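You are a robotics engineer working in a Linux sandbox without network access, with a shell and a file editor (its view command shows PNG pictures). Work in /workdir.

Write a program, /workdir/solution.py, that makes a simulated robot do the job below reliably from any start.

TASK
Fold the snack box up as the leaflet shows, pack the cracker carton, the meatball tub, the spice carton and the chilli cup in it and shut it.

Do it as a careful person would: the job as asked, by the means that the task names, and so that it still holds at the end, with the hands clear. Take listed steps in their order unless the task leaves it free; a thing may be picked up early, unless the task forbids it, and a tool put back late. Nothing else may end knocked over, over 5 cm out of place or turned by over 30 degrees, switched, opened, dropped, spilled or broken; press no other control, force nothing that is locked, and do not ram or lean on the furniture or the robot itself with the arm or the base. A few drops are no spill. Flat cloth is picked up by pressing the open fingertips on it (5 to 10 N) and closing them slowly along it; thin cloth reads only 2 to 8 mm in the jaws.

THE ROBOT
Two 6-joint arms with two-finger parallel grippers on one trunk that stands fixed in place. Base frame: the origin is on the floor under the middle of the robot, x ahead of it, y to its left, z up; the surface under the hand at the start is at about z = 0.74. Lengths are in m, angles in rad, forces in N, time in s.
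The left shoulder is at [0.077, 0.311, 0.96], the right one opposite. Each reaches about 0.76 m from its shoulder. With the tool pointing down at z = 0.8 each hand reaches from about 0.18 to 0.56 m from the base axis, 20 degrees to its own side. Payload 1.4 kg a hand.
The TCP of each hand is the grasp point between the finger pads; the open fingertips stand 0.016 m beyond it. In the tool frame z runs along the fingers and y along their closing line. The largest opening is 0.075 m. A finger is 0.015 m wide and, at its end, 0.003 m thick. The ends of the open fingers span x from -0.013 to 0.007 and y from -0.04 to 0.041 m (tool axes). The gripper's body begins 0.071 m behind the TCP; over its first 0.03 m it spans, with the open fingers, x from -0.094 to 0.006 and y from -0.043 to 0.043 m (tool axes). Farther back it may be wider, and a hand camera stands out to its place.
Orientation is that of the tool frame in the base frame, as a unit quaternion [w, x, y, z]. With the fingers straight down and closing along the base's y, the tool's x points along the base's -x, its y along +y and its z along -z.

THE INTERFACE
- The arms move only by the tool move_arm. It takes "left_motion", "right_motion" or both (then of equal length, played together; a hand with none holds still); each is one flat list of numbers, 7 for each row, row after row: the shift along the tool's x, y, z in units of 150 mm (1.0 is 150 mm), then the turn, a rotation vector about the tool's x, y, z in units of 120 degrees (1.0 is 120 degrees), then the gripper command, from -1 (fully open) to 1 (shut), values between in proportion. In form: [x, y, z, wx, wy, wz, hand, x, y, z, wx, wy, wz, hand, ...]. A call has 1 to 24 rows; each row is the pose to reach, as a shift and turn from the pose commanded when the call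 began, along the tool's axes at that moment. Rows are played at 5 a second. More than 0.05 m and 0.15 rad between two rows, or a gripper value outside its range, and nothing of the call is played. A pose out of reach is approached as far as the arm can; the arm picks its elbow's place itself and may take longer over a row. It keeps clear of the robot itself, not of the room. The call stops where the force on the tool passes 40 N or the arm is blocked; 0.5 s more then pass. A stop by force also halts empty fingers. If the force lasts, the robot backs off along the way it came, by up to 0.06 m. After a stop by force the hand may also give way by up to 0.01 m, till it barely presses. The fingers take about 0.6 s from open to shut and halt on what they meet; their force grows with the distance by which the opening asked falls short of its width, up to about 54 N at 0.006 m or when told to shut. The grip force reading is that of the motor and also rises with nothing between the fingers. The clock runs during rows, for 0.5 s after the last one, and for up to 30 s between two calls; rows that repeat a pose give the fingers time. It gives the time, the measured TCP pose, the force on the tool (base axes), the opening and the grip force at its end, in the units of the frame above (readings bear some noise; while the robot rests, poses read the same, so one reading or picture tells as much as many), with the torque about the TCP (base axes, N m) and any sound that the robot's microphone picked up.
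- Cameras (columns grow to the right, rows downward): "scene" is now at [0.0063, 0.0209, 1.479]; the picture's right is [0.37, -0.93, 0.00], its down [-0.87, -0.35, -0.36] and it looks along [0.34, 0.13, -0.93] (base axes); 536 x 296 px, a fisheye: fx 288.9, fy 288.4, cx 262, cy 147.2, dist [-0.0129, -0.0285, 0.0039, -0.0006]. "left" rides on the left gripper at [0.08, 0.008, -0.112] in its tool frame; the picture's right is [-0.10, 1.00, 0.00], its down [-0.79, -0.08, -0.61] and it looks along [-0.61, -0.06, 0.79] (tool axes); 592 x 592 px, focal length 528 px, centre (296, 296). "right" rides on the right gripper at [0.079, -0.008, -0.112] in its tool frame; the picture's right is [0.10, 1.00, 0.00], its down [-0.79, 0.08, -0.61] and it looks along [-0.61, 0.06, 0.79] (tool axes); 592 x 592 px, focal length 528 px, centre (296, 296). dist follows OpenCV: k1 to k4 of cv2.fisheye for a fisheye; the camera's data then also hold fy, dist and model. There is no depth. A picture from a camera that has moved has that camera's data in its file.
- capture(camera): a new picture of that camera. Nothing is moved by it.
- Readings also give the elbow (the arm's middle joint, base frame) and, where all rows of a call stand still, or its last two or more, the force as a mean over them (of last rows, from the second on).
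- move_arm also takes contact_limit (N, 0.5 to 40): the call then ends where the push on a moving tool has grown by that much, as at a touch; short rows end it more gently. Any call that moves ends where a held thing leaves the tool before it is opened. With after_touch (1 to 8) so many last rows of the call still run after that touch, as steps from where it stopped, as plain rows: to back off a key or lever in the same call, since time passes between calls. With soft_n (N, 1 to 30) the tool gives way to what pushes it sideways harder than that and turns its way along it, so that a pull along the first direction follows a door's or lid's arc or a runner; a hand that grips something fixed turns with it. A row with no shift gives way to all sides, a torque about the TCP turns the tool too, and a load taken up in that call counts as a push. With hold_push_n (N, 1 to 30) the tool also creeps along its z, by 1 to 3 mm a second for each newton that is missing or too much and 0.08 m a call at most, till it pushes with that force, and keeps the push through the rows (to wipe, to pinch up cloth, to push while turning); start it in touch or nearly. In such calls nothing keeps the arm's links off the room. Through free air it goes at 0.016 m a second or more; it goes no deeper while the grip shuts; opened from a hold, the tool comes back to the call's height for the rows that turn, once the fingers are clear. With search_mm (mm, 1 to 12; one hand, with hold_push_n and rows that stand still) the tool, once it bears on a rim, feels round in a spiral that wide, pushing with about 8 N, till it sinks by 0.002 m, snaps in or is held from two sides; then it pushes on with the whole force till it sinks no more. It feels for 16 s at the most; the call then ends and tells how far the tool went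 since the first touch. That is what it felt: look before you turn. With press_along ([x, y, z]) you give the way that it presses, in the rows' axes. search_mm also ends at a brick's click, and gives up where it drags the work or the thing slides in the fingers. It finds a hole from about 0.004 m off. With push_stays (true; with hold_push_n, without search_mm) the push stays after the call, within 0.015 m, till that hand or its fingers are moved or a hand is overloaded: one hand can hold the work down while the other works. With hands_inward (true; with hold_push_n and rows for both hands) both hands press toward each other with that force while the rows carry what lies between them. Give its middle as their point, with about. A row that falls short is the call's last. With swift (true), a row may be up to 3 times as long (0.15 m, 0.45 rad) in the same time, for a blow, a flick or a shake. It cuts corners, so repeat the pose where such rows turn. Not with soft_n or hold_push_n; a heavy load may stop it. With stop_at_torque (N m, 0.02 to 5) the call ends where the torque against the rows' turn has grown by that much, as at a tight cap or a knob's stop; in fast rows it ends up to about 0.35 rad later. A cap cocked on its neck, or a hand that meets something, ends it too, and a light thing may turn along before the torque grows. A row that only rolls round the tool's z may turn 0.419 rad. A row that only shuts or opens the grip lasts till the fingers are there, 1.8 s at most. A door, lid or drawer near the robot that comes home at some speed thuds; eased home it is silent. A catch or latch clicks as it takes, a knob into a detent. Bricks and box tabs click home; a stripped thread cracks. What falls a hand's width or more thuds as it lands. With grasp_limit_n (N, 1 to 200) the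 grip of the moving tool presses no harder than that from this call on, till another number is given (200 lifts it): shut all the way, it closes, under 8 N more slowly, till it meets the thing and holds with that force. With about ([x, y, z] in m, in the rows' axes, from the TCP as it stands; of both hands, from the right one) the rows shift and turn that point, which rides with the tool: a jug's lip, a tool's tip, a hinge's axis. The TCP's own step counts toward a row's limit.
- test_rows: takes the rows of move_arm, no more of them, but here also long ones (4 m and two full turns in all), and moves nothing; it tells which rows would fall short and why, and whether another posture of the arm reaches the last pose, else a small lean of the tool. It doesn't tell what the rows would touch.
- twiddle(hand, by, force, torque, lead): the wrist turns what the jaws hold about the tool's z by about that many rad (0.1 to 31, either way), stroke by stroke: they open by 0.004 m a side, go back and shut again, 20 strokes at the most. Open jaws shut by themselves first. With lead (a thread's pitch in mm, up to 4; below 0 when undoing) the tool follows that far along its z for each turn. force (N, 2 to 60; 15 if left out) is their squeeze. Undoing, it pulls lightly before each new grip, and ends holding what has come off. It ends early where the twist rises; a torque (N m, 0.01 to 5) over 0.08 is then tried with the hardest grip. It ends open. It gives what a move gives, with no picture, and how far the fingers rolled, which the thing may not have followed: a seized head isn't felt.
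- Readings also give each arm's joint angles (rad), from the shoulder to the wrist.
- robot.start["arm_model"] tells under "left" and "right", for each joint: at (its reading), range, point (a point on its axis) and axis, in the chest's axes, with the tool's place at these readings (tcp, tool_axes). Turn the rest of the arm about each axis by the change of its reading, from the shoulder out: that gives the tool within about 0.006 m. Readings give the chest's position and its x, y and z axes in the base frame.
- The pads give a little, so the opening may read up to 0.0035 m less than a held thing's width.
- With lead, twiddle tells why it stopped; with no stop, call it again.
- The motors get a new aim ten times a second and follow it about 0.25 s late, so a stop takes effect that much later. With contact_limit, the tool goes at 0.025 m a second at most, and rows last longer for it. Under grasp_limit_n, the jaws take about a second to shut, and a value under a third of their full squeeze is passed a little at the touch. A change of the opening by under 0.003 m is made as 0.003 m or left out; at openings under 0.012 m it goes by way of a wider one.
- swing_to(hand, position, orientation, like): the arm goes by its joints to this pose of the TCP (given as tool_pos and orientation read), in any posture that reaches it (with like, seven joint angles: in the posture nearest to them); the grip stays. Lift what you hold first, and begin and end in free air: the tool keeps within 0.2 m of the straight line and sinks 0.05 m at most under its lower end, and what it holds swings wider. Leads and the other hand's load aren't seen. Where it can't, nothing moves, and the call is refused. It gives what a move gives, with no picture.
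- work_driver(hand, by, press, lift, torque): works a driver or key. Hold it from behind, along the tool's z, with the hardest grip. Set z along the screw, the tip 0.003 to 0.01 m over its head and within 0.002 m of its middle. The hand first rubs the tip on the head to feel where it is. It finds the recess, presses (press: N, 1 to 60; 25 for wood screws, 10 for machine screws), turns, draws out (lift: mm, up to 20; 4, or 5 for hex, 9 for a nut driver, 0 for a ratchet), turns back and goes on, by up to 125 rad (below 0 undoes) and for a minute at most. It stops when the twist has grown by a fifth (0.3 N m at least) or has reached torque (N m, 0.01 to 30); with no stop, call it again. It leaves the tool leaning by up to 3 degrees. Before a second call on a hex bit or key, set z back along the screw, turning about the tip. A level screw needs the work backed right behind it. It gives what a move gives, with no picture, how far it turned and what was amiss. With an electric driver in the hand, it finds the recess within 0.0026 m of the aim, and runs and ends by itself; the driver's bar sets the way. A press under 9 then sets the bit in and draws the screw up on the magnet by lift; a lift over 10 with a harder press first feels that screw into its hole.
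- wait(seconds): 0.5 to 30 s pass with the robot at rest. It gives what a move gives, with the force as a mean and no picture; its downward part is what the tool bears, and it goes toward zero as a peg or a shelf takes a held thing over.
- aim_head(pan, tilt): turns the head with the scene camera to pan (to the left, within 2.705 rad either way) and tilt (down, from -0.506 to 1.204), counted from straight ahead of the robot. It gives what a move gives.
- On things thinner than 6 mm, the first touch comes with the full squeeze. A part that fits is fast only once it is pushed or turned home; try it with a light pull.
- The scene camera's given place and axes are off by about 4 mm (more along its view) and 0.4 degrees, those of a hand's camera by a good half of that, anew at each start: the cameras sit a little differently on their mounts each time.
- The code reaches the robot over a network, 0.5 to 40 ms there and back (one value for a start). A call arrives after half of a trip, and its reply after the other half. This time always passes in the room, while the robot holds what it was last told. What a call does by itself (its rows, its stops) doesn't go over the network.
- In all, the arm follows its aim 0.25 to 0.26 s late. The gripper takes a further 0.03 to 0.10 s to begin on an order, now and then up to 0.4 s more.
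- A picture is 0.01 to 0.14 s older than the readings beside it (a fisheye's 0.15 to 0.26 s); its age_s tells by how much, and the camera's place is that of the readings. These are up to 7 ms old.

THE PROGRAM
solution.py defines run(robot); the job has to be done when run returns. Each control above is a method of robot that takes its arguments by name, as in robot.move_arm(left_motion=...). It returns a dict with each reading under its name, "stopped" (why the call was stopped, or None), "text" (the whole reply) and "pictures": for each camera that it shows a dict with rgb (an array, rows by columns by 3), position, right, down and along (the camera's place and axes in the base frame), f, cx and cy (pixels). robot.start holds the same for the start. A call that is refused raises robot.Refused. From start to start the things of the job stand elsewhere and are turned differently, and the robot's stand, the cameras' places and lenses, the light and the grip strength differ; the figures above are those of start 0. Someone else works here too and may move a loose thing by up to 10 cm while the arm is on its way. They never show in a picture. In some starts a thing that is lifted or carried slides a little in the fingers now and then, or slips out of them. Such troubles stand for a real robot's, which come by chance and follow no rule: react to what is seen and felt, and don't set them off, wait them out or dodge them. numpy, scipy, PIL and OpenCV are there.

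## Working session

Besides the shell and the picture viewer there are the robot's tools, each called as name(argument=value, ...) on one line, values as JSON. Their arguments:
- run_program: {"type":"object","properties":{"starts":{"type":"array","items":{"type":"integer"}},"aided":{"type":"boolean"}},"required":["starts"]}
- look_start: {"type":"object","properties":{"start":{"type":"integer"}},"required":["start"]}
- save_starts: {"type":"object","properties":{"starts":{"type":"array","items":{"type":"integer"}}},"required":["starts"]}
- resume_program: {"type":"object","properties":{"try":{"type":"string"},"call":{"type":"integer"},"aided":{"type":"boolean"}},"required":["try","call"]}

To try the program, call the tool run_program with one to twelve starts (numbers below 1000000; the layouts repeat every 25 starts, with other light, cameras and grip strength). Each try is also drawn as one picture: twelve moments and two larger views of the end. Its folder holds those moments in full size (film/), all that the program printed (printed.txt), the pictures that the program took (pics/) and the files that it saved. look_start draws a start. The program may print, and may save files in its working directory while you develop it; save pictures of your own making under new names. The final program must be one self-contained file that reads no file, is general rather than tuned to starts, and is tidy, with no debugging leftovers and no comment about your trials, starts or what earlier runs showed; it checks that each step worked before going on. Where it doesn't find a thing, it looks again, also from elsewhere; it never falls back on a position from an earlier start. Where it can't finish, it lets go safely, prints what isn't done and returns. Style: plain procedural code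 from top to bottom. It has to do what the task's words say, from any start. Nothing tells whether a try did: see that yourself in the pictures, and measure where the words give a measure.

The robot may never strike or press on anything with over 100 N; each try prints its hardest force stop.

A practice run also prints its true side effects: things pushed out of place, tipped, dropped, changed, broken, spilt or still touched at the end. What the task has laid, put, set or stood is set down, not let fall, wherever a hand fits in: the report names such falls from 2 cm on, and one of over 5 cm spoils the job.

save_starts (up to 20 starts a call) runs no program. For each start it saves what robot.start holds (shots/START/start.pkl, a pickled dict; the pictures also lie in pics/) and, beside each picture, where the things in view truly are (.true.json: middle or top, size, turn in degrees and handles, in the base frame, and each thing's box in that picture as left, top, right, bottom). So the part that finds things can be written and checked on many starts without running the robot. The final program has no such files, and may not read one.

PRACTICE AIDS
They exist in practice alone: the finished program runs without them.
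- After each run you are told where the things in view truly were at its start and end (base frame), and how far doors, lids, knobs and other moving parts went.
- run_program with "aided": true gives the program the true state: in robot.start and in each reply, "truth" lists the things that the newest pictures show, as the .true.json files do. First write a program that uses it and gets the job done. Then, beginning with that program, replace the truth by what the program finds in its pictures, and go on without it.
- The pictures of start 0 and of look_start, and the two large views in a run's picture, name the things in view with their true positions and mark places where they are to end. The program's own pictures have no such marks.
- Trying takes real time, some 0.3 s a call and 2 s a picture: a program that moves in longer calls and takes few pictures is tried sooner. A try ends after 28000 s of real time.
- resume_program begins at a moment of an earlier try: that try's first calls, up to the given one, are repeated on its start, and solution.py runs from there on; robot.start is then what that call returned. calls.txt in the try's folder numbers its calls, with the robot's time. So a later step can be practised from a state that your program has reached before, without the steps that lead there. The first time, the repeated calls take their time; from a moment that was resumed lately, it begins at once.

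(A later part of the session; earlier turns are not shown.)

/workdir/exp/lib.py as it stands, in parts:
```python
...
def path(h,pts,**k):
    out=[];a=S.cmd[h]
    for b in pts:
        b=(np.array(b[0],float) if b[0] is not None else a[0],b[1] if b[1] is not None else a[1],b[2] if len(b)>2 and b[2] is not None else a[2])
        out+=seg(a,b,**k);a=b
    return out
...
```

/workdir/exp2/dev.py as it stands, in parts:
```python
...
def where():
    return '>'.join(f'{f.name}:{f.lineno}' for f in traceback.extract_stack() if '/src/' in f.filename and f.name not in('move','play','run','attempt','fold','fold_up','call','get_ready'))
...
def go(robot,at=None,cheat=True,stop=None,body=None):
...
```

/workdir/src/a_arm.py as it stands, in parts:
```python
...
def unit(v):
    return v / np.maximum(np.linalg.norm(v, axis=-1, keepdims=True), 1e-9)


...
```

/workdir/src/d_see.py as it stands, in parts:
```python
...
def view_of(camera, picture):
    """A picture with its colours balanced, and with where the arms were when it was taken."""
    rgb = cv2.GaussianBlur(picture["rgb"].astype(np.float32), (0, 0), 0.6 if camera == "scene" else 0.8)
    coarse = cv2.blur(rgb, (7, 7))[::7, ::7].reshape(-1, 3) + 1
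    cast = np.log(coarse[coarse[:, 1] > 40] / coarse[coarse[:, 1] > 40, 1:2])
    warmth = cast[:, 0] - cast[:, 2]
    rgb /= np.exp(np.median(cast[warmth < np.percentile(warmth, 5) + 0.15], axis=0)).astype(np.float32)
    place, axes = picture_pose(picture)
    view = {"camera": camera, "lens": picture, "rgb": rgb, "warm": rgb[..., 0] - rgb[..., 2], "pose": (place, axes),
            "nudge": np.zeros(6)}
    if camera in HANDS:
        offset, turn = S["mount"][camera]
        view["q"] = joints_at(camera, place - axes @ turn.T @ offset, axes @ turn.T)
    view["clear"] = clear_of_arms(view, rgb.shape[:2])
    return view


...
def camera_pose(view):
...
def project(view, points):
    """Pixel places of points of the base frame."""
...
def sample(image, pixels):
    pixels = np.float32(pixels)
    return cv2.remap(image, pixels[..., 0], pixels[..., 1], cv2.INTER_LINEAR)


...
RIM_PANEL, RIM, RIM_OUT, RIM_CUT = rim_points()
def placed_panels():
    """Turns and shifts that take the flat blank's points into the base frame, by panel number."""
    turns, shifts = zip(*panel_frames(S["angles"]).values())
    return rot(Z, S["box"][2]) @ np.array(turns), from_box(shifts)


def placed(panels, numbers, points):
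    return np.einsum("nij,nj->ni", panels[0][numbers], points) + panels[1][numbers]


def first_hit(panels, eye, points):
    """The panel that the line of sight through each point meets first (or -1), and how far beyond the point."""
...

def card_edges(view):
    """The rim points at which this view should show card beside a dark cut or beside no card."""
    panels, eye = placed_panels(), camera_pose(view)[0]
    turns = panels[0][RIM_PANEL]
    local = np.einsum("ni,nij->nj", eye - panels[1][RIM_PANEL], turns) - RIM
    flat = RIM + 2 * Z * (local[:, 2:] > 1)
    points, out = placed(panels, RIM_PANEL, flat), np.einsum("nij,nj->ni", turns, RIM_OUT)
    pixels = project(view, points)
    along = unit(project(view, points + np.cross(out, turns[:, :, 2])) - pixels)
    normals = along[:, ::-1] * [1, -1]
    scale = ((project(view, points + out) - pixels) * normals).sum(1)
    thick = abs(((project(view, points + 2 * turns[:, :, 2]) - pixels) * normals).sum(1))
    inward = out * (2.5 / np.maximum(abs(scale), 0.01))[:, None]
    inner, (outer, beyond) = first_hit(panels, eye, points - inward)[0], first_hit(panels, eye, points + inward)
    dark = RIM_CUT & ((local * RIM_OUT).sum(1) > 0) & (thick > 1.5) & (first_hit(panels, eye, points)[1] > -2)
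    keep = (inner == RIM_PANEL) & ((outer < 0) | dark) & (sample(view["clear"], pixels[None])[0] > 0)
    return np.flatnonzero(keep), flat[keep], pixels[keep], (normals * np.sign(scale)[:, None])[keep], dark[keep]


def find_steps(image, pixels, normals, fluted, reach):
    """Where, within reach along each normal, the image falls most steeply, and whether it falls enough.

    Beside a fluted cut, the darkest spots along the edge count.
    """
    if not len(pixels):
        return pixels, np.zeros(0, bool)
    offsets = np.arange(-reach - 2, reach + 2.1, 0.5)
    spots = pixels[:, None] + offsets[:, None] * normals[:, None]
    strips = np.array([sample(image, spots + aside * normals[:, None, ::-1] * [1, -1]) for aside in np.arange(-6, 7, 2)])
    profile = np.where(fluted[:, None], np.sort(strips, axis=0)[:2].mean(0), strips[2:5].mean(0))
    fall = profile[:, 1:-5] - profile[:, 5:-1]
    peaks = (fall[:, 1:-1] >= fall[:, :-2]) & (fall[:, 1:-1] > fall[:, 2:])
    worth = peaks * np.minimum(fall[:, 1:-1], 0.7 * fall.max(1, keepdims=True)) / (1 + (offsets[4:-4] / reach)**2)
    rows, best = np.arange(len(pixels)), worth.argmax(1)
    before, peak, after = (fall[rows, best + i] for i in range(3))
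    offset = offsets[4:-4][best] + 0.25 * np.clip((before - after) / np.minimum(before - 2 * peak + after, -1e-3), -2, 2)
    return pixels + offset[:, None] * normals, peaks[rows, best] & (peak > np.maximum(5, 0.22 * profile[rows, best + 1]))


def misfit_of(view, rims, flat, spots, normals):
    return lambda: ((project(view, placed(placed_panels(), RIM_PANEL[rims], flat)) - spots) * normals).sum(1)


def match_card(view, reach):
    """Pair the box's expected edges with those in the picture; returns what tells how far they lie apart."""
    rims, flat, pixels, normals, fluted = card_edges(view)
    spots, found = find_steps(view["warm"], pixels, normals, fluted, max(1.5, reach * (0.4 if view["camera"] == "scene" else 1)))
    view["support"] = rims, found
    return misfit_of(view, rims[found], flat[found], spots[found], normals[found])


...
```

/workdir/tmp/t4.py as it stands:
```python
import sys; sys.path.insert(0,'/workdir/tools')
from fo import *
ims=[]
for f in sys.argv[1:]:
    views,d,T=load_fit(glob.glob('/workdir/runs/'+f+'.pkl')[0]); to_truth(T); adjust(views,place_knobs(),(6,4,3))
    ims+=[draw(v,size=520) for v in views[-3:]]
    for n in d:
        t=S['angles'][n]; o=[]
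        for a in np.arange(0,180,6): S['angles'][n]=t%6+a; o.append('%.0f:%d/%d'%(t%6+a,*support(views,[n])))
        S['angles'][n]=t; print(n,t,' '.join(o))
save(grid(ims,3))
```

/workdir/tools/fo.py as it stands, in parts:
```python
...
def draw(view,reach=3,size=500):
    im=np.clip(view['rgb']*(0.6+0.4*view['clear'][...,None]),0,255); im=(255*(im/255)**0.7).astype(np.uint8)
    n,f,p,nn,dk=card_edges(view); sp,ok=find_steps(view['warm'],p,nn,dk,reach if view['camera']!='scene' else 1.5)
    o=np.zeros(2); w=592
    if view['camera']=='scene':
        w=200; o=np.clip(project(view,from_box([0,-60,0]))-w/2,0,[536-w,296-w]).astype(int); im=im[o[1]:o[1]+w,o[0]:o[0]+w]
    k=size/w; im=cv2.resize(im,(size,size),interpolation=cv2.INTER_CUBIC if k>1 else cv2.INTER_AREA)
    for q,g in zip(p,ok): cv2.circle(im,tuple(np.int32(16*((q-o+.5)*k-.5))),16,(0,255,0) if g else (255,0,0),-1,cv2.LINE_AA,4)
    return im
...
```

View /workdir/tmp/a.png

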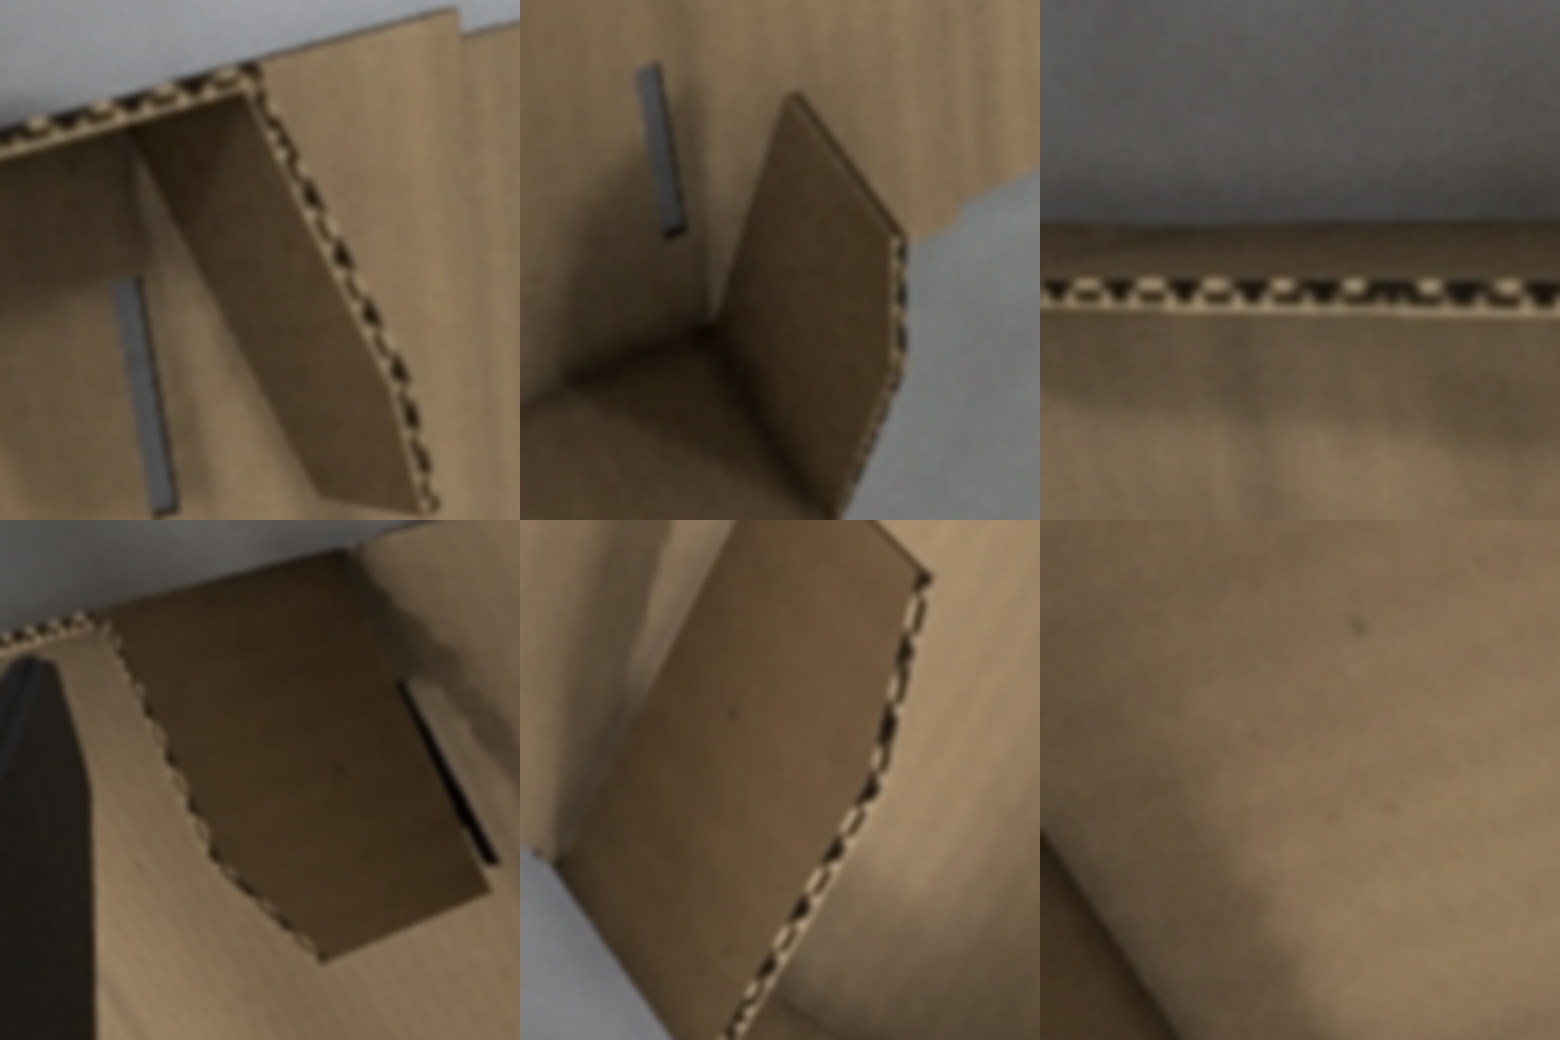

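```bash
cd /workdir && python3 - <<'E'
import re
p='src/d_see.py'; s=open(p).read()
s=s.replace('''    view = {"camera": camera, "lens": picture, "rgb": rgb, "warm": rgb[..., 0] - rgb[..., 2], "pose": (place, axes),
            "nudge": np.zeros(6)}
''','''    slope = np.hypot(*np.gradient(np.log(rgb[..., 0] + 15)))
    busy = cv2.GaussianBlur(slope, (0, 0), 0.8 if camera == "scene" else 2) - cv2.GaussianBlur(slope, (0, 0), 8)
    view = {"camera": camera, "lens": picture, "rgb": rgb, "warm": rgb[..., 0] - rgb[..., 2], "busy": busy,
            "pose": (place, axes), "nudge": np.zeros(6)}
''')
a=s.index('def card_edges'); b=s.index('def misfit_of')
s=s[:a]+'''def card_edges(view):
    """The rim points that this view should show, and which of them show as a line rather than as the end of the card."""
    panels, eye = placed_panels(), camera_pose(view)[0]
    turns = panels[0][RIM_PANEL]
    local = np.einsum("ni,nij->nj", eye - panels[1][RIM_PANEL], turns) - RIM
    flat = RIM + 2 * Z * (local[:, 2:] > 1)
    points, out = placed(panels, RIM_PANEL, flat), np.einsum("nij,nj->ni", turns, RIM_OUT)
    pixels = project(view, points)
    along = unit(project(view, points + np.cross(out, turns[:, :, 2])) - pixels)
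    normals = along[:, ::-1] * [1, -1]
    scale = ((project(view, points + out) - pixels) * normals).sum(1)
    thick = abs(((project(view, points + 2 * turns[:, :, 2]) - pixels) * normals).sum(1))
    inward = out * (2.5 / np.maximum(abs(scale), 0.01))[:, None]
    inner, outer = (first_hit(panels, eye, points + s * inward)[0] for s in (-1, 1))
    bare, level = RIM_CUT & (first_hit(panels, eye, points)[1] > -3), turns[:, 2, 2] > 0.9
    fluted = bare & ((local * RIM_OUT).sum(1) > 0) & (thick > 1.5)
    apart = bare & (inner == RIM_PANEL) & (outer >= 0) & (abs((turns[:, :, 2] * panels[0][outer, :, 2]).sum(1)) < 0.8)
    line = (fluted | apart) & ~level
    flat[line & fluted, 2] = 1
    keep = (line | (inner == RIM_PANEL) & ((outer < 0) | fluted)) & (sample(view["clear"], pixels[None])[0] > 0)
    pixels = project(view, placed(panels, RIM_PANEL, flat))
    return np.flatnonzero(keep), flat[keep], pixels[keep], (normals * np.sign(scale)[:, None])[keep], line[keep]


def find_edges(view, pixels, normals, line, reach):
    """Where, within reach along each normal, the card's colour ends or a line lies, and whether it is plain enough."""
    if not len(pixels):
        return pixels, np.zeros(0, bool)
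    offsets = np.arange(-reach - 2, reach + 2.1, 0.5)
    spots = pixels[:, None] + offsets[:, None] * normals[:, None]
    warm, busy = (np.mean([sample(view[image], spots + aside * normals[:, None, ::-1] * [1, -1]) for aside in (-2, 0, 2)], axis=0)
                  for image in ("warm", "busy"))
    plain = np.where(line[:, None], busy[:, 3:-3] / 0.006, warm[:, 1:-5] - warm[:, 5:-1])
    peaks = (plain[:, 1:-1] >= plain[:, :-2]) & (plain[:, 1:-1] > plain[:, 2:])
    worth = peaks * np.minimum(plain[:, 1:-1], 0.7 * plain.max(1, keepdims=True)) / (1 + (offsets[4:-4] / reach)**2)
    rows, best = np.arange(len(pixels)), worth.argmax(1)
    before, peak, after = (plain[rows, best + i] for i in range(3))
    offset = offsets[4:-4][best] + 0.25 * np.clip((before - after) / np.minimum(before - 2 * peak + after, -1e-3), -2, 2)
    least = np.where(line, 1, np.maximum(5, 0.22 * warm[rows, best + 1]))
    return pixels + offset[:, None] * normals, peaks[rows, best] & (peak > least)


'''+s[b:]
s=s.replace('''    rims, flat, pixels, normals, fluted = card_edges(view)
    spots, found = find_steps(view["warm"], pixels, normals, fluted, max''','''    rims, flat, pixels, normals, line = card_edges(view)
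    spots, found = find_edges(view, pixels, normals, line, max''')
open(p,'w').write(s)
p='tools/fo.py'; s=open(p).read()
s=s.replace("find_steps(view['warm'],p,nn,dk,","find_edges(view,p,nn,dk,").replace("(0,255,0) if g else (255,0,0)","((0,255,255) if l else (0,255,0)) if g else (255,0,0)").replace("for q,g in zip(p,ok)","for q,g,l in zip(p,ok,dk)")
open(p,'w').write(s)
E
python3 tools/fo.py '087_start4/fit*' && python3 tmp/t4.py '087_start4/fit294' '087_start4/fit362'
```

```text
087_start4/fit159 3 {'Sf': '20/22'} True [ 0.367 -0.287 -0.707]  2.5s
087_start4/fit202 3 {'Sf': '80/76'} True [-0.066  0.988 -0.016]  2.6s
087_start4/fit218 3 {} True [-0.208  0.221  0.166]  1.4s
087_start4/fit250 3 {'Sn': '20/21'} True [-0.261  0.04  -0.339]  3.0s
087_start4/fit294 3 {'Sn': '80/75'} True [0.185 0.188 0.132]  3.4s
087_start4/fit310 3 {} True [ 1.116 -0.648 -0.372] {'IW': 3} 1.6s
087_start4/fit337 3 {'Eff': '81/75'} True [ 0.648  0.135 -0.216]  2.9s
087_start4/fit362 3 {'Efn': '81/75'} True [-0.608 -0.46   0.077] {'IW': 4} 3.4s
087_start4/fit369 5 {'Efn': '3/75'} True [-0.379 -0.383 -0.025] {'WT': -5, 'IW': 6} 5.8s
087_start4/fit375 7 {'Efn': '74/75'} True [-0.321 -0.159 -0.005] {'IW': 3} 7.0s
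near side 74.6 3:0/42 9:0/41 15:0/41 21:0/45 27:0/53 33:0/63 39:1/71 45:1/72 51:2/72 57:2/72 63:5/33 69:1/32 75:31/31 81:33/71 87:8/73 93:14/73 99:10/73 105:0/73 111:1/73 117:1/73 123:2/73 129:1/73 135:1/73 141:1/73 147:0/0 153:0/0 159:0/0 165:0/0 171:0/0 177:0/1
near front ear 75.2 3:13/30 9:10/33 15:2/33 21:2/36 27:8/47 33:7/48 39:6/48 45:7/49 51:3/50 57:9/50 63:9/50 69:16/50 75:47/50 81:29/50 87:20/50 93:10/49 99:6/48 105:5/48 111:4/48 117:4/47 123:5/38 129:4/35 135:4/33 141:2/33 147:4/33 153:4/25 159:2/25 165:3/25 171:4/25 177:8/23
```

View /workdir/tmp/a.png

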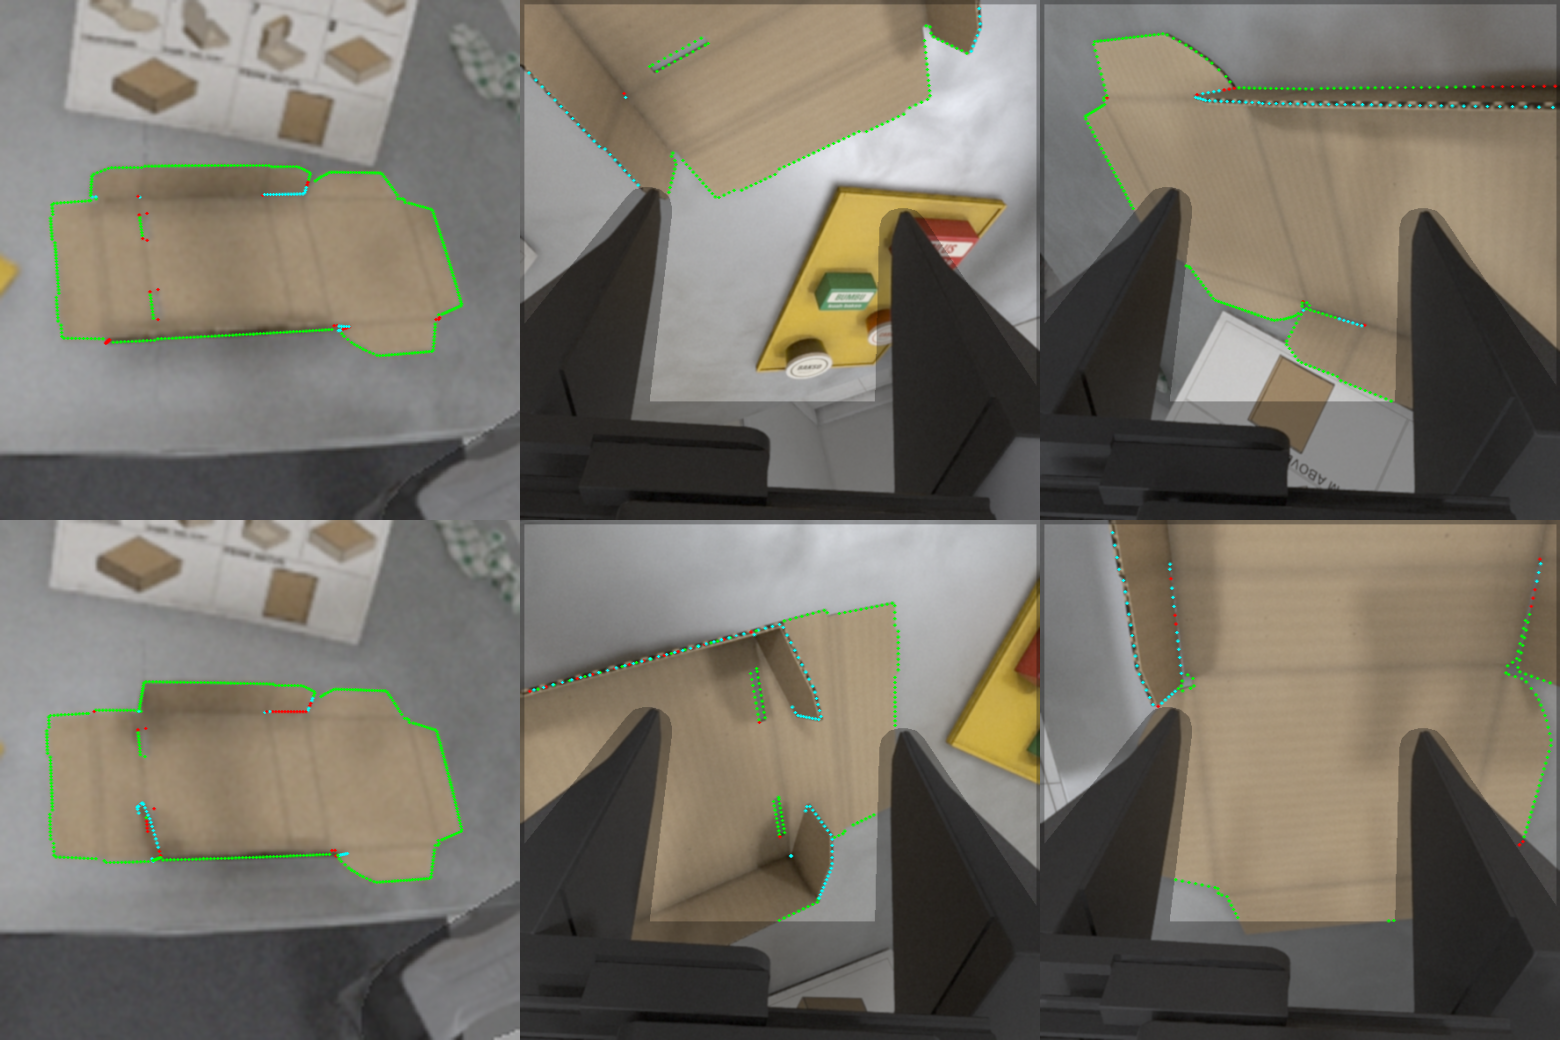

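```bash
cd /workdir && cat > solution.py <<'E'
import sys; sys.path.insert(0,'/workdir/exp2')
import dev
def run(robot): dev.go(robot)
E
```

```text
(no output)
```

run_program(starts=[0,4,10,18,22,23], aided=true)

```text
start 0: the program ran to its end; ended at 565 s after 318 calls; force stops 0; side effects: none; picture: runs/088_start0/film.png
truly, at the start (base frame, m): snack box middle [0.38, -0.217, 0.742], turned 157.0 degrees; cracker carton middle [0.411, 0.238, 0.761], turned 27.0 degrees; snack box inside top [0.38, -0.219, 0.743], turned 157.0 degrees; meatball tub middle [0.452, 0.028, 0.763], turned 27.0 degrees; spice carton middle [0.392, 0.144, 0.761], turned 27.0 degrees; chilli cup middle [0.489, 0.12, 0.761], turned 27.0 degrees; snack box right front ear middle [0.315, -0.073, 0.741], turned to -0.0 degrees (shut 90.0, open 0.0); snack box right side middle [0.273, -0.172, 0.741], turned to 0.0 degrees (shut 90.0, open 0.0); snack box front wall middle [0.422, -0.119, 0.742], turned to 0.0 degrees (shut 90.0, open 0.0); snack box wall top middle [0.432, -0.094, 0.742], turned to -0.0 degrees (shut 90.0, open 0.0); snack box right back ear middle [0.232, -0.27, 0.741], turned to 0.0 degrees (shut 90.0, open 0.0); snack box inner wall middle [0.443, -0.068, 0.741], turned to -0.0 degrees (shut 90.0, open 0.0); snack box back wall middle [0.339, -0.315, 0.742], turned to -0.0 degrees (shut 90.0, open 0.0); goods board middle [0.437, 0.133, 0.746], turned 27.0 degrees; snack box left front ear middle [0.529, -0.163, 0.742], turned to -0.0 degrees (shut 90.0, open 0.0); snack box right lid wing middle [0.201, -0.37, 0.741], turned to 0.0 degrees (shut 90.0, open 0.0)
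truly, at the end (base frame, m): snack box middle [0.39, -0.268, 0.742], turned 177.0 degrees; cracker carton middle [0.411, 0.238, 0.761], turned 27.0 degrees; snack box inside top [0.39, -0.27, 0.743], turned 177.0 degrees; meatball tub middle [0.45, 0.028, 0.762], turned 27.0 degrees; spice carton middle [0.392, 0.144, 0.76], turned 27.0 degrees; chilli cup middle [0.488, 0.12, 0.761], turned 27.0 degrees; snack box left side middle [0.488, -0.273, 0.765], turned to 72.8 degrees (shut 90.0, open 0.0); snack box left front ear middle [0.494, -0.166, 0.765], turned to -0.5 degrees (shut 90.0, open 0.0); snack box left back ear middle [0.483, -0.379, 0.765], turned to -0.5 degrees (shut 90.0, open 0.0); snack box front wall middle [0.396, -0.162, 0.742], turned to 0.1 degrees (shut 90.0, open 0.0); snack box back wall middle [0.384, -0.374, 0.742], turned to -0.1 degrees (shut 90.0, open 0.0); snack box wall top middle [0.397, -0.134, 0.742], turned to 0.1 degrees (shut 90.0, open 0.0); snack box inner wall middle [0.399, -0.107, 0.742], turned to 0.0 degrees (shut 90.0, open 0.0); snack box leaflet middle [0.682, -0.297, 0.873], turned -99.0 degrees; snack box right side middle [0.274, -0.262, 0.742], turned to 0.0 degrees (shut 90.0, open 0.0); snack box left lid wing middle [0.484, -0.484, 0.742], turned to 0.1 degrees (shut 90.0, open 0.0)
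truly, parts that move: snack box right front ear turns from 90 (shut) to 0 (open) degrees: -0 at the start, -0 to 2.2 on the way, 1.3 at the end; snack box right side turns from 90 (shut) to 0 (open) degrees: 0 at the start, 0 to 0 on the way, 0 at the end; snack box front wall turns from 90 (shut) to 0 (open) degrees: 0 at the start, -0.1 to 2.3 on the way, 0.1 at the end; snack box wall top turns from 90 (shut) to 0 (open) degrees: -0 at the start, -0.1 to 0.1 on the way, 0.1 at the end; snack box right back ear turns from 90 (shut) to 0 (open) degrees: 0 at the start, 0 to 0 on the way, 0 at the end; snack box inner wall turns from 90 (shut) to 0 (open) degrees: -0 at the start, -0 to 0.1 on the way, 0 at the end; snack box back wall turns from 90 (shut) to 0 (open) degrees: -0 at the start, -2 to -0 on the way, -0.1 at the end; snack box left front ear turns from 90 (shut) to 0 (open) degrees: -0 at the start, -9.9 to 1.1 on the way, -0.5 at the end

start 4: the program ran to its end; ended at 806 s after 397 calls; force stops 4, the hardest at 40 N; side effects: none; picture: runs/088_start4/film.png
truly, at the start (base frame, m): snack box middle [0.392, -0.187, 0.741], turned -180.0 degrees; cracker carton middle [0.344, 0.103, 0.761], turned 144.0 degrees; snack box inside top [0.392, -0.189, 0.743], turned -180.0 degrees; meatball tub middle [0.513, 0.233, 0.762], turned 144.0 degrees; spice carton middle [0.437, 0.128, 0.76], turned 144.0 degrees; chilli cup middle [0.414, 0.225, 0.761], turned 144.0 degrees; snack box right front ear middle [0.275, -0.08, 0.741], turned to -0.0 degrees (shut 90.0, open 0.0); snack box right side middle [0.275, -0.187, 0.741], turned to 0.0 degrees (shut 90.0, open 0.0); goods board middle [0.426, 0.173, 0.746], turned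 144.0 degrees; snack box front wall middle [0.391, -0.081, 0.741], turned to -0.0 degrees (shut 90.0, open 0.0); snack box wall top middle [0.391, -0.053, 0.741], turned to -0.0 degrees (shut 90.0, open 0.0); snack box inner wall middle [0.391, -0.025, 0.741], turned to -0.0 degrees (shut 90.0, open 0.0); snack box right back ear middle [0.276, -0.293, 0.741], turned to 0.0 degrees (shut 90.0, open 0.0); snack box back wall middle [0.392, -0.293, 0.741], turned to -0.0 degrees (shut 90.0, open 0.0); snack box left front ear middle [0.507, -0.079, 0.741], turned to -0.0 degrees (shut 90.0, open 0.0); snack box left side middle [0.508, -0.186, 0.741], turned to 0.0 degrees (shut 90.0, open 0.0)
truly, at the end (base frame, m): snack box middle [0.361, -0.243, 0.742], turned 179.0 degrees; cracker carton middle [0.344, 0.103, 0.761], turned 144.0 degrees; snack box inside top [0.361, -0.245, 0.743], turned 179.0 degrees; meatball tub middle [0.513, 0.233, 0.762], turned 144.0 degrees; spice carton middle [0.437, 0.128, 0.76], turned 144.0 degrees; chilli cup middle [0.414, 0.225, 0.761], turned 144.0 degrees; snack box right front ear middle [0.294, -0.156, 0.772], turned to 75.1 degrees (shut 90.0, open 0.0); snack box right side middle [0.265, -0.241, 0.766], turned to 77.3 degrees (shut 90.0, open 0.0); snack box front wall middle [0.364, -0.137, 0.742], turned to 0.3 degrees (shut 90.0, open 0.0); snack box wall top middle [0.364, -0.109, 0.742], turned to -0.1 degrees (shut 90.0, open 0.0); snack box left front ear middle [0.437, -0.159, 0.774], turned to 75.0 degrees (shut 90.0, open 0.0); snack box right back ear middle [0.262, -0.347, 0.765], turned to -0.6 degrees (shut 90.0, open 0.0); snack box inner wall middle [0.365, -0.081, 0.742], turned to 0.1 degrees (shut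 90.0, open 0.0); snack box left side middle [0.461, -0.245, 0.765], turned to 69.9 degrees (shut 90.0, open 0.0); snack box back wall middle [0.359, -0.349, 0.742], turned to 0.0 degrees (shut 90.0, open 0.0); snack box left back ear middle [0.46, -0.351, 0.764], turned to -0.6 degrees (shut 90.0, open 0.0)
truly, parts that move: snack box right front ear turns from 90 (shut) to 0 (open) degrees: -0 at the start, -8.2 to 115.7 on the way, 75.1 at the end; snack box right side turns from 90 (shut) to 0 (open) degrees: 0 at the start, 0 to 140.6 on the way, 77.3 at the end; snack box front wall turns from 90 (shut) to 0 (open) degrees: -0 at the start, -0 to 2.2 on the way, 0.3 at the end; snack box wall top turns from 90 (shut) to 0 (open) degrees: -0 at the start, -0.1 to 1 on the way, -0.1 at the end; snack box inner wall turns from 90 (shut) to 0 (open) degrees: -0 at the start, -0 to 0.1 on the way, 0.1 at the end; snack box right back ear turns from 90 (shut) to 0 (open) degrees: 0 at the start, -8.4 to 0.8 on the way, -0.6 at the end; snack box back wall turns from 90 (shut) to 0 (open) degrees: -0 at the start, -3.1 to 0.9 on the way, 0 at the end; snack box left front ear turns from 90 (shut) to 0 (open) degrees: -0 at the start, -10.7 to 115.9 on the way, 75 at the end

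start 10: the program ran to its end; ended at 467 s after 221 calls; force stops 0; side effects: none; picture: runs/088_start10/film.png
truly, at the start (base frame, m): snack box middle [0.435, -0.17, 0.741], turned 175.0 degrees; cracker carton middle [0.682, 0.206, 0.761], turned -81.0 degrees; snack box inside top [0.434, -0.172, 0.743], turned 175.0 degrees; meatball tub middle [0.47, 0.232, 0.762], turned -81.0 degrees; spice carton middle [0.598, 0.253, 0.76], turned -81.0 degrees; chilli cup middle [0.547, 0.168, 0.761], turned -81.0 degrees; snack box right side middle [0.319, -0.159, 0.741], turned to 0.0 degrees (shut 90.0, open 0.0); snack box right front ear middle [0.329, -0.053, 0.741], turned to -0.0 degrees (shut 90.0, open 0.0); snack box right back ear middle [0.309, -0.265, 0.741], turned to 0.0 degrees (shut 90.0, open 0.0); snack box front wall middle [0.444, -0.064, 0.741], turned to -0.0 degrees (shut 90.0, open 0.0); snack box wall top middle [0.447, -0.037, 0.741], turned to -0.0 degrees (shut 90.0, open 0.0); snack box inner wall middle [0.449, -0.009, 0.741], turned to 0.0 degrees (shut 90.0, open 0.0); snack box back wall middle [0.425, -0.276, 0.741], turned to -0.0 degrees (shut 90.0, open 0.0); snack box right lid wing middle [0.31, -0.37, 0.741], turned to 0.0 degrees (shut 90.0, open 0.0); snack box left side middle [0.55, -0.181, 0.741], turned to 0.0 degrees (shut 90.0, open 0.0); snack box left front ear middle [0.56, -0.074, 0.741], turned to -0.0 degrees (shut 90.0, open 0.0)
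truly, at the end (base frame, m): snack box middle [0.378, -0.249, 0.742], turned 179.0 degrees; cracker carton middle [0.682, 0.206, 0.761], turned -81.0 degrees; snack box inside top [0.378, -0.251, 0.743], turned 179.0 degrees; meatball tub middle [0.47, 0.232, 0.762], turned -81.0 degrees; spice carton middle [0.598, 0.253, 0.76], turned -81.0 degrees; chilli cup middle [0.547, 0.168, 0.761], turned -81.0 degrees; snack box back wall middle [0.377, -0.355, 0.742], turned to -0.0 degrees (shut 90.0, open 0.0); snack box left side middle [0.492, -0.25, 0.75], turned to 21.3 degrees (shut 90.0, open 0.0); snack box left back ear middle [0.491, -0.356, 0.751], turned to 1.2 degrees (shut 90.0, open 0.0); snack box right side middle [0.262, -0.247, 0.742], turned to -0.0 degrees (shut 90.0, open 0.0); snack box front wall middle [0.379, -0.143, 0.742], turned to -0.0 degrees (shut 90.0, open 0.0); snack box right back ear middle [0.261, -0.353, 0.741], turned to -0.0 degrees (shut 90.0, open 0.0); snack box left front ear middle [0.494, -0.143, 0.751], turned to 1.0 degrees (shut 90.0, open 0.0); snack box lid middle [0.375, -0.456, 0.742], turned to 0.0 degrees (shut 90.0, open 0.0); snack box wall top middle [0.38, -0.115, 0.742], turned to 0.0 degrees (shut 90.0, open 0.0); snack box left lid wing middle [0.481, -0.461, 0.742], turned to 0.1 degrees (shut 90.0, open 0.0)
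truly, parts that move: snack box right side turns from 90 (shut) to 0 (open) degrees: 0 at the start, 0 to 0 on the way, -0 at the end; snack box right front ear turns from 90 (shut) to 0 (open) degrees: -0 at the start, -0 to -0 on the way, 0 at the end; snack box right back ear turns from 90 (shut) to 0 (open) degrees: 0 at the start, 0 to 0 on the way, -0 at the end; snack box front wall turns from 90 (shut) to 0 (open) degrees: -0 at the start, -0 to 0.5 on the way, -0 at the end; snack box wall top turns from 90 (shut) to 0 (open) degrees: -0 at the start, -0.1 to -0 on the way, 0 at the end; snack box inner wall turns from 90 (shut) to 0 (open) degrees: 0 at the start, 0 to 0.1 on the way, 0 at the end; snack box back wall turns from 90 (shut) to 0 (open) degrees: -0 at the start, -2.2 to -0 on the way, -0 at the end; snack box right lid wing turns from 90 (shut) to 0 (open) degrees: 0 at the start, 0 to 0 on the way, 0 at the end

start 18: the program ran to its end; ended at 506 s after 268 calls; force stops 0; side effects: none; picture: runs/088_start18/film.png
truly, at the start (base frame, m): snack box middle [0.496, -0.228, 0.741], turned 167.0 degrees; cracker carton middle [0.488, 0.103, 0.761], turned 96.0 degrees; snack box inside top [0.495, -0.23, 0.743], turned 167.0 degrees; meatball tub middle [0.698, 0.064, 0.762], turned 96.0 degrees; spice carton middle [0.569, 0.051, 0.76], turned 96.0 degrees; chilli cup middle [0.626, 0.133, 0.761], turned 96.0 degrees; snack box right side middle [0.382, -0.203, 0.741], turned to 0.0 degrees (shut 90.0, open 0.0); snack box right front ear middle [0.406, -0.098, 0.741], turned to -0.0 degrees (shut 90.0, open 0.0); snack box right back ear middle [0.36, -0.307, 0.741], turned to 0.0 degrees (shut 90.0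, open 0.0); snack box front wall middle [0.519, -0.125, 0.741], turned to -0.0 degrees (shut 90.0, open 0.0); snack box wall top middle [0.525, -0.098, 0.741], turned to -0.0 degrees (shut 90.0, open 0.0); snack box back wall middle [0.473, -0.332, 0.741], turned to -0.0 degrees (shut 90.0, open 0.0); snack box inner wall middle [0.531, -0.071, 0.741], turned to 0.0 degrees (shut 90.0, open 0.0); snack box right lid wing middle [0.347, -0.411, 0.741], turned to 0.0 degrees (shut 90.0, open 0.0); snack box left side middle [0.609, -0.254, 0.741], turned to 0.0 degrees (shut 90.0, open 0.0); snack box lid middle [0.451, -0.431, 0.741], turned to 0.0 degrees (shut 90.0, open 0.0)
truly, at the end (base frame, m): snack box middle [0.421, -0.244, 0.742], turned 178.0 degrees; cracker carton middle [0.488, 0.103, 0.761], turned 96.0 degrees; snack box inside top [0.421, -0.245, 0.743], turned 178.0 degrees; meatball tub middle [0.698, 0.064, 0.762], turned 96.0 degrees; spice carton middle [0.569, 0.051, 0.76], turned 96.0 degrees; chilli cup middle [0.626, 0.133, 0.761], turned 96.0 degrees; snack box left side middle [0.518, -0.247, 0.766], turned to 78.3 degrees (shut 90.0, open 0.0); snack box left front ear middle [0.521, -0.139, 0.765], turned to -0.5 degrees (shut 90.0, open 0.0); snack box left back ear middle [0.515, -0.352, 0.765], turned to -0.5 degrees (shut 90.0, open 0.0); snack box front wall middle [0.424, -0.137, 0.742], turned to 0.0 degrees (shut 90.0, open 0.0); snack box back wall middle [0.418, -0.35, 0.742], turned to -0.0 degrees (shut 90.0, open 0.0); snack box wall top middle [0.425, -0.109, 0.742], turned to 0.1 degrees (shut 90.0, open 0.0); snack box inner wall middle [0.426, -0.082, 0.742], turned to 0.1 degrees (shut 90.0, open 0.0); snack box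 right side middle [0.305, -0.24, 0.742], turned to -0.0 degrees (shut 90.0, open 0.0); snack box right front ear middle [0.309, -0.133, 0.742], turned to 0.0 degrees (shut 90.0, open 0.0); snack box lid middle [0.415, -0.451, 0.741], turned to 0.0 degrees (shut 90.0, open 0.0)
truly, parts that move: snack box right side turns from 90 (shut) to 0 (open) degrees: 0 at the start, 0 to 0 on the way, -0 at the end; snack box right front ear turns from 90 (shut) to 0 (open) degrees: -0 at the start, -0 to -0 on the way, 0 at the end; snack box right back ear turns from 90 (shut) to 0 (open) degrees: 0 at the start, 0 to 0 on the way, -0 at the end; snack box front wall turns from 90 (shut) to 0 (open) degrees: -0 at the start, -0 to 2.5 on the way, 0 at the end; snack box wall top turns from 90 (shut) to 0 (open) degrees: -0 at the start, -0.1 to 0.1 on the way, 0.1 at the end; snack box back wall turns from 90 (shut) to 0 (open) degrees: -0 at the start, -1.8 to 0.6 on the way, -0 at the end; snack box inner wall turns from 90 (shut) to 0 (open) degrees: 0 at the start, 0 to 0.1 on the way, 0.1 at the end; snack box right lid wing turns from 90 (shut) to 0 (open) degrees: 0 at the start, 0 to 0 on the way, 0 at the end

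start 22: the program ran to its end; ended at 255 s after 117 calls; force stops 0; side effects: none; picture: runs/088_start22/film.png
truly, at the start (base frame, m): snack box middle [0.485, -0.117, 0.741], turned 167.0 degrees; cracker carton middle [0.507, 0.205, 0.761], turned 142.0 degrees; meatball tub middle [0.681, 0.329, 0.762], turned 142.0 degrees; spice carton middle [0.6, 0.227, 0.76], turned 142.0 degrees; chilli cup middle [0.582, 0.325, 0.761], turned 142.0 degrees; snack box right side middle [0.372, -0.091, 0.741], turned to 0.0 degrees (shut 90.0, open 0.0); snack box right front ear middle [0.396, 0.014, 0.741], turned to -0.0 degrees (shut 90.0, open 0.0); snack box right back ear middle [0.349, -0.194, 0.741], turned to 0.0 degrees (shut 90.0, open 0.0); snack box front wall middle [0.509, -0.013, 0.741], turned to -0.0 degrees (shut 90.0, open 0.0); snack box wall top middle [0.515, 0.014, 0.741], turned to -0.0 degrees (shut 90.0, open 0.0); snack box inner wall middle [0.522, 0.041, 0.741], turned to -0.0 degrees (shut 90.0, open 0.0); snack box back wall middle [0.462, -0.22, 0.741], turned to -0.0 degrees (shut 90.0, open 0.0); snack box right lid wing middle [0.335, -0.298, 0.741], turned to 0.0 degrees (shut 90.0, open 0.0); snack box lid middle [0.439, -0.319, 0.741], turned to 0.0 degrees (shut 90.0, open 0.0); snack box left side middle [0.599, -0.143, 0.741], turned to 0.0 degrees (shut 90.0, open 0.0); snack box left front ear middle [0.623, -0.038, 0.741], turned to -0.0 degrees (shut 90.0, open 0.0)
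truly, at the end (base frame, m): snack box middle [0.486, -0.118, 0.742], turned 168.0 degrees; cracker carton middle [0.507, 0.205, 0.761], turned 142.0 degrees; snack box inside top [0.485, -0.12, 0.743], turned 168.0 degrees; meatball tub middle [0.681, 0.329, 0.762], turned 142.0 degrees; spice carton middle [0.6, 0.227, 0.76], turned 142.0 degrees; chilli cup middle [0.582, 0.325, 0.761], turned 142.0 degrees; snack box lid flap middle [0.422, -0.415, 0.742], turned to 0.0 degrees (shut 90.0, open 0.0); snack box right lid wing middle [0.338, -0.302, 0.742], turned to 0.0 degrees (shut 90.0, open 0.0); snack box lid middle [0.442, -0.321, 0.741], turned to 0.0 degrees (shut 90.0, open 0.0)
truly, parts that move: snack box right side turns from 90 (shut) to 0 (open) degrees: 0 at the start, 0 to 0 on the way, 0 at the end; snack box right front ear turns from 90 (shut) to 0 (open) degrees: -0 at the start, -0 to -0 on the way, 0 at the end; snack box right back ear turns from 90 (shut) to 0 (open) degrees: 0 at the start, 0 to 0 on the way, 0 at the end; snack box front wall turns from 90 (shut) to 0 (open) degrees: -0 at the start, -0 to -0 on the way, -0 at the end; snack box wall top turns from 90 (shut) to 0 (open) degrees: -0 at the start, -0.1 to -0 on the way, -0 at the end; snack box inner wall turns from 90 (shut) to 0 (open) degrees: -0 at the start, -0 to 0.1 on the way, 0.1 at the end; snack box back wall turns from 90 (shut) to 0 (open) degrees: -0 at the start, -0 to -0 on the way, 0 at the end; snack box right lid wing turns from 90 (shut) to 0 (open) degrees: 0 at the start, 0 to 0 on the way, 0 at the end

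start 23: the program ran to its end; ended at 259 s after 137 calls; force stops 0; side effects: none; picture: runs/088_start23/film.png
truly, at the start (base frame, m): snack box middle [0.412, -0.288, 0.741], turned 179.0 degrees; cracker carton middle [0.489, 0.187, 0.761], turned 2.0 degrees; snack box inside top [0.412, -0.289, 0.743], turned 179.0 degrees; meatball tub middle [0.436, -0.02, 0.762], turned 2.0 degrees; spice carton middle [0.432, 0.11, 0.76], turned 2.0 degrees; chilli cup middle [0.509, 0.048, 0.761], turned 2.0 degrees; snack box right front ear middle [0.299, -0.177, 0.741], turned to -0.0 degrees (shut 90.0, open 0.0); snack box right side middle [0.296, -0.285, 0.741], turned to 0.0 degrees (shut 90.0, open 0.0); snack box front wall middle [0.415, -0.182, 0.741], turned to -0.0 degrees (shut 90.0, open 0.0); snack box wall top middle [0.415, -0.154, 0.741], turned to -0.0 degrees (shut 90.0, open 0.0); snack box inner wall middle [0.416, -0.126, 0.741], turned to 0.0 degrees (shut 90.0, open 0.0); snack box right back ear middle [0.293, -0.391, 0.741], turned to 0.0 degrees (shut 90.0, open 0.0); snack box left front ear middle [0.531, -0.183, 0.741], turned to -0.0 degrees (shut 90.0, open 0.0); snack box back wall middle [0.409, -0.394, 0.741], turned to -0.0 degrees (shut 90.0, open 0.0); snack box left side middle [0.528, -0.291, 0.741], turned to 0.0 degrees (shut 90.0, open 0.0); goods board middle [0.468, 0.081, 0.746], turned 2.0 degrees
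truly, at the end (base frame, m): snack box middle [0.406, -0.289, 0.742], turned 179.0 degrees; cracker carton middle [0.489, 0.187, 0.761], turned 2.0 degrees; snack box inside top [0.406, -0.291, 0.743], turned 179.0 degrees; meatball tub middle [0.436, -0.02, 0.762], turned 2.0 degrees; spice carton middle [0.432, 0.11, 0.76], turned 2.0 degrees; chilli cup middle [0.509, 0.048, 0.761], turned 2.0 degrees; snack box right lid wing middle [0.297, -0.498, 0.742], turned to 0.0 degrees (shut 90.0, open 0.0); snack box lid flap middle [0.401, -0.593, 0.742], turned to 0.0 degrees (shut 90.0, open 0.0); snack box lid middle [0.403, -0.497, 0.741], turned to 0.0 degrees (shut 90.0, open 0.0); snack box right back ear middle [0.289, -0.393, 0.742], turned to 0.0 degrees (shut 90.0, open 0.0); snack box back wall middle [0.405, -0.396, 0.742], turned to -0.0 degrees (shut 90.0, open 0.0); snack box left lid wing middle [0.509, -0.501, 0.742], turned to 0.0 degrees (shut 90.0, open 0.0); snack box right side middle [0.29, -0.287, 0.742], turned to 0.0 degrees (shut 90.0, open 0.0)
truly, parts that move: snack box right front ear turns from 90 (shut) to 0 (open) degrees: -0 at the start, -0 to -0 on the way, 0 at the end; snack box right side turns from 90 (shut) to 0 (open) degrees: 0 at the start, 0 to 0 on the way, 0 at the end; snack box front wall turns from 90 (shut) to 0 (open) degrees: -0 at the start, -0 to -0 on the way, 0 at the end; snack box wall top turns from 90 (shut) to 0 (open) degrees: -0 at the start, -0.1 to -0 on the way, -0.1 at the end; snack box inner wall turns from 90 (shut) to 0 (open) degrees: 0 at the start, 0 to 0.1 on the way, 0.1 at the end; snack box right back ear turns from 90 (shut) to 0 (open) degrees: 0 at the start, 0 to 0 on the way,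 0 at the end; snack box left front ear turns from 90 (shut) to 0 (open) degrees: -0 at the start, -0 to -0 on the way, 0 at the end; snack box back wall turns from 90 (shut) to 0 (open) degrees: -0 at the start, -0 to -0 on the way, -0 at the end
```

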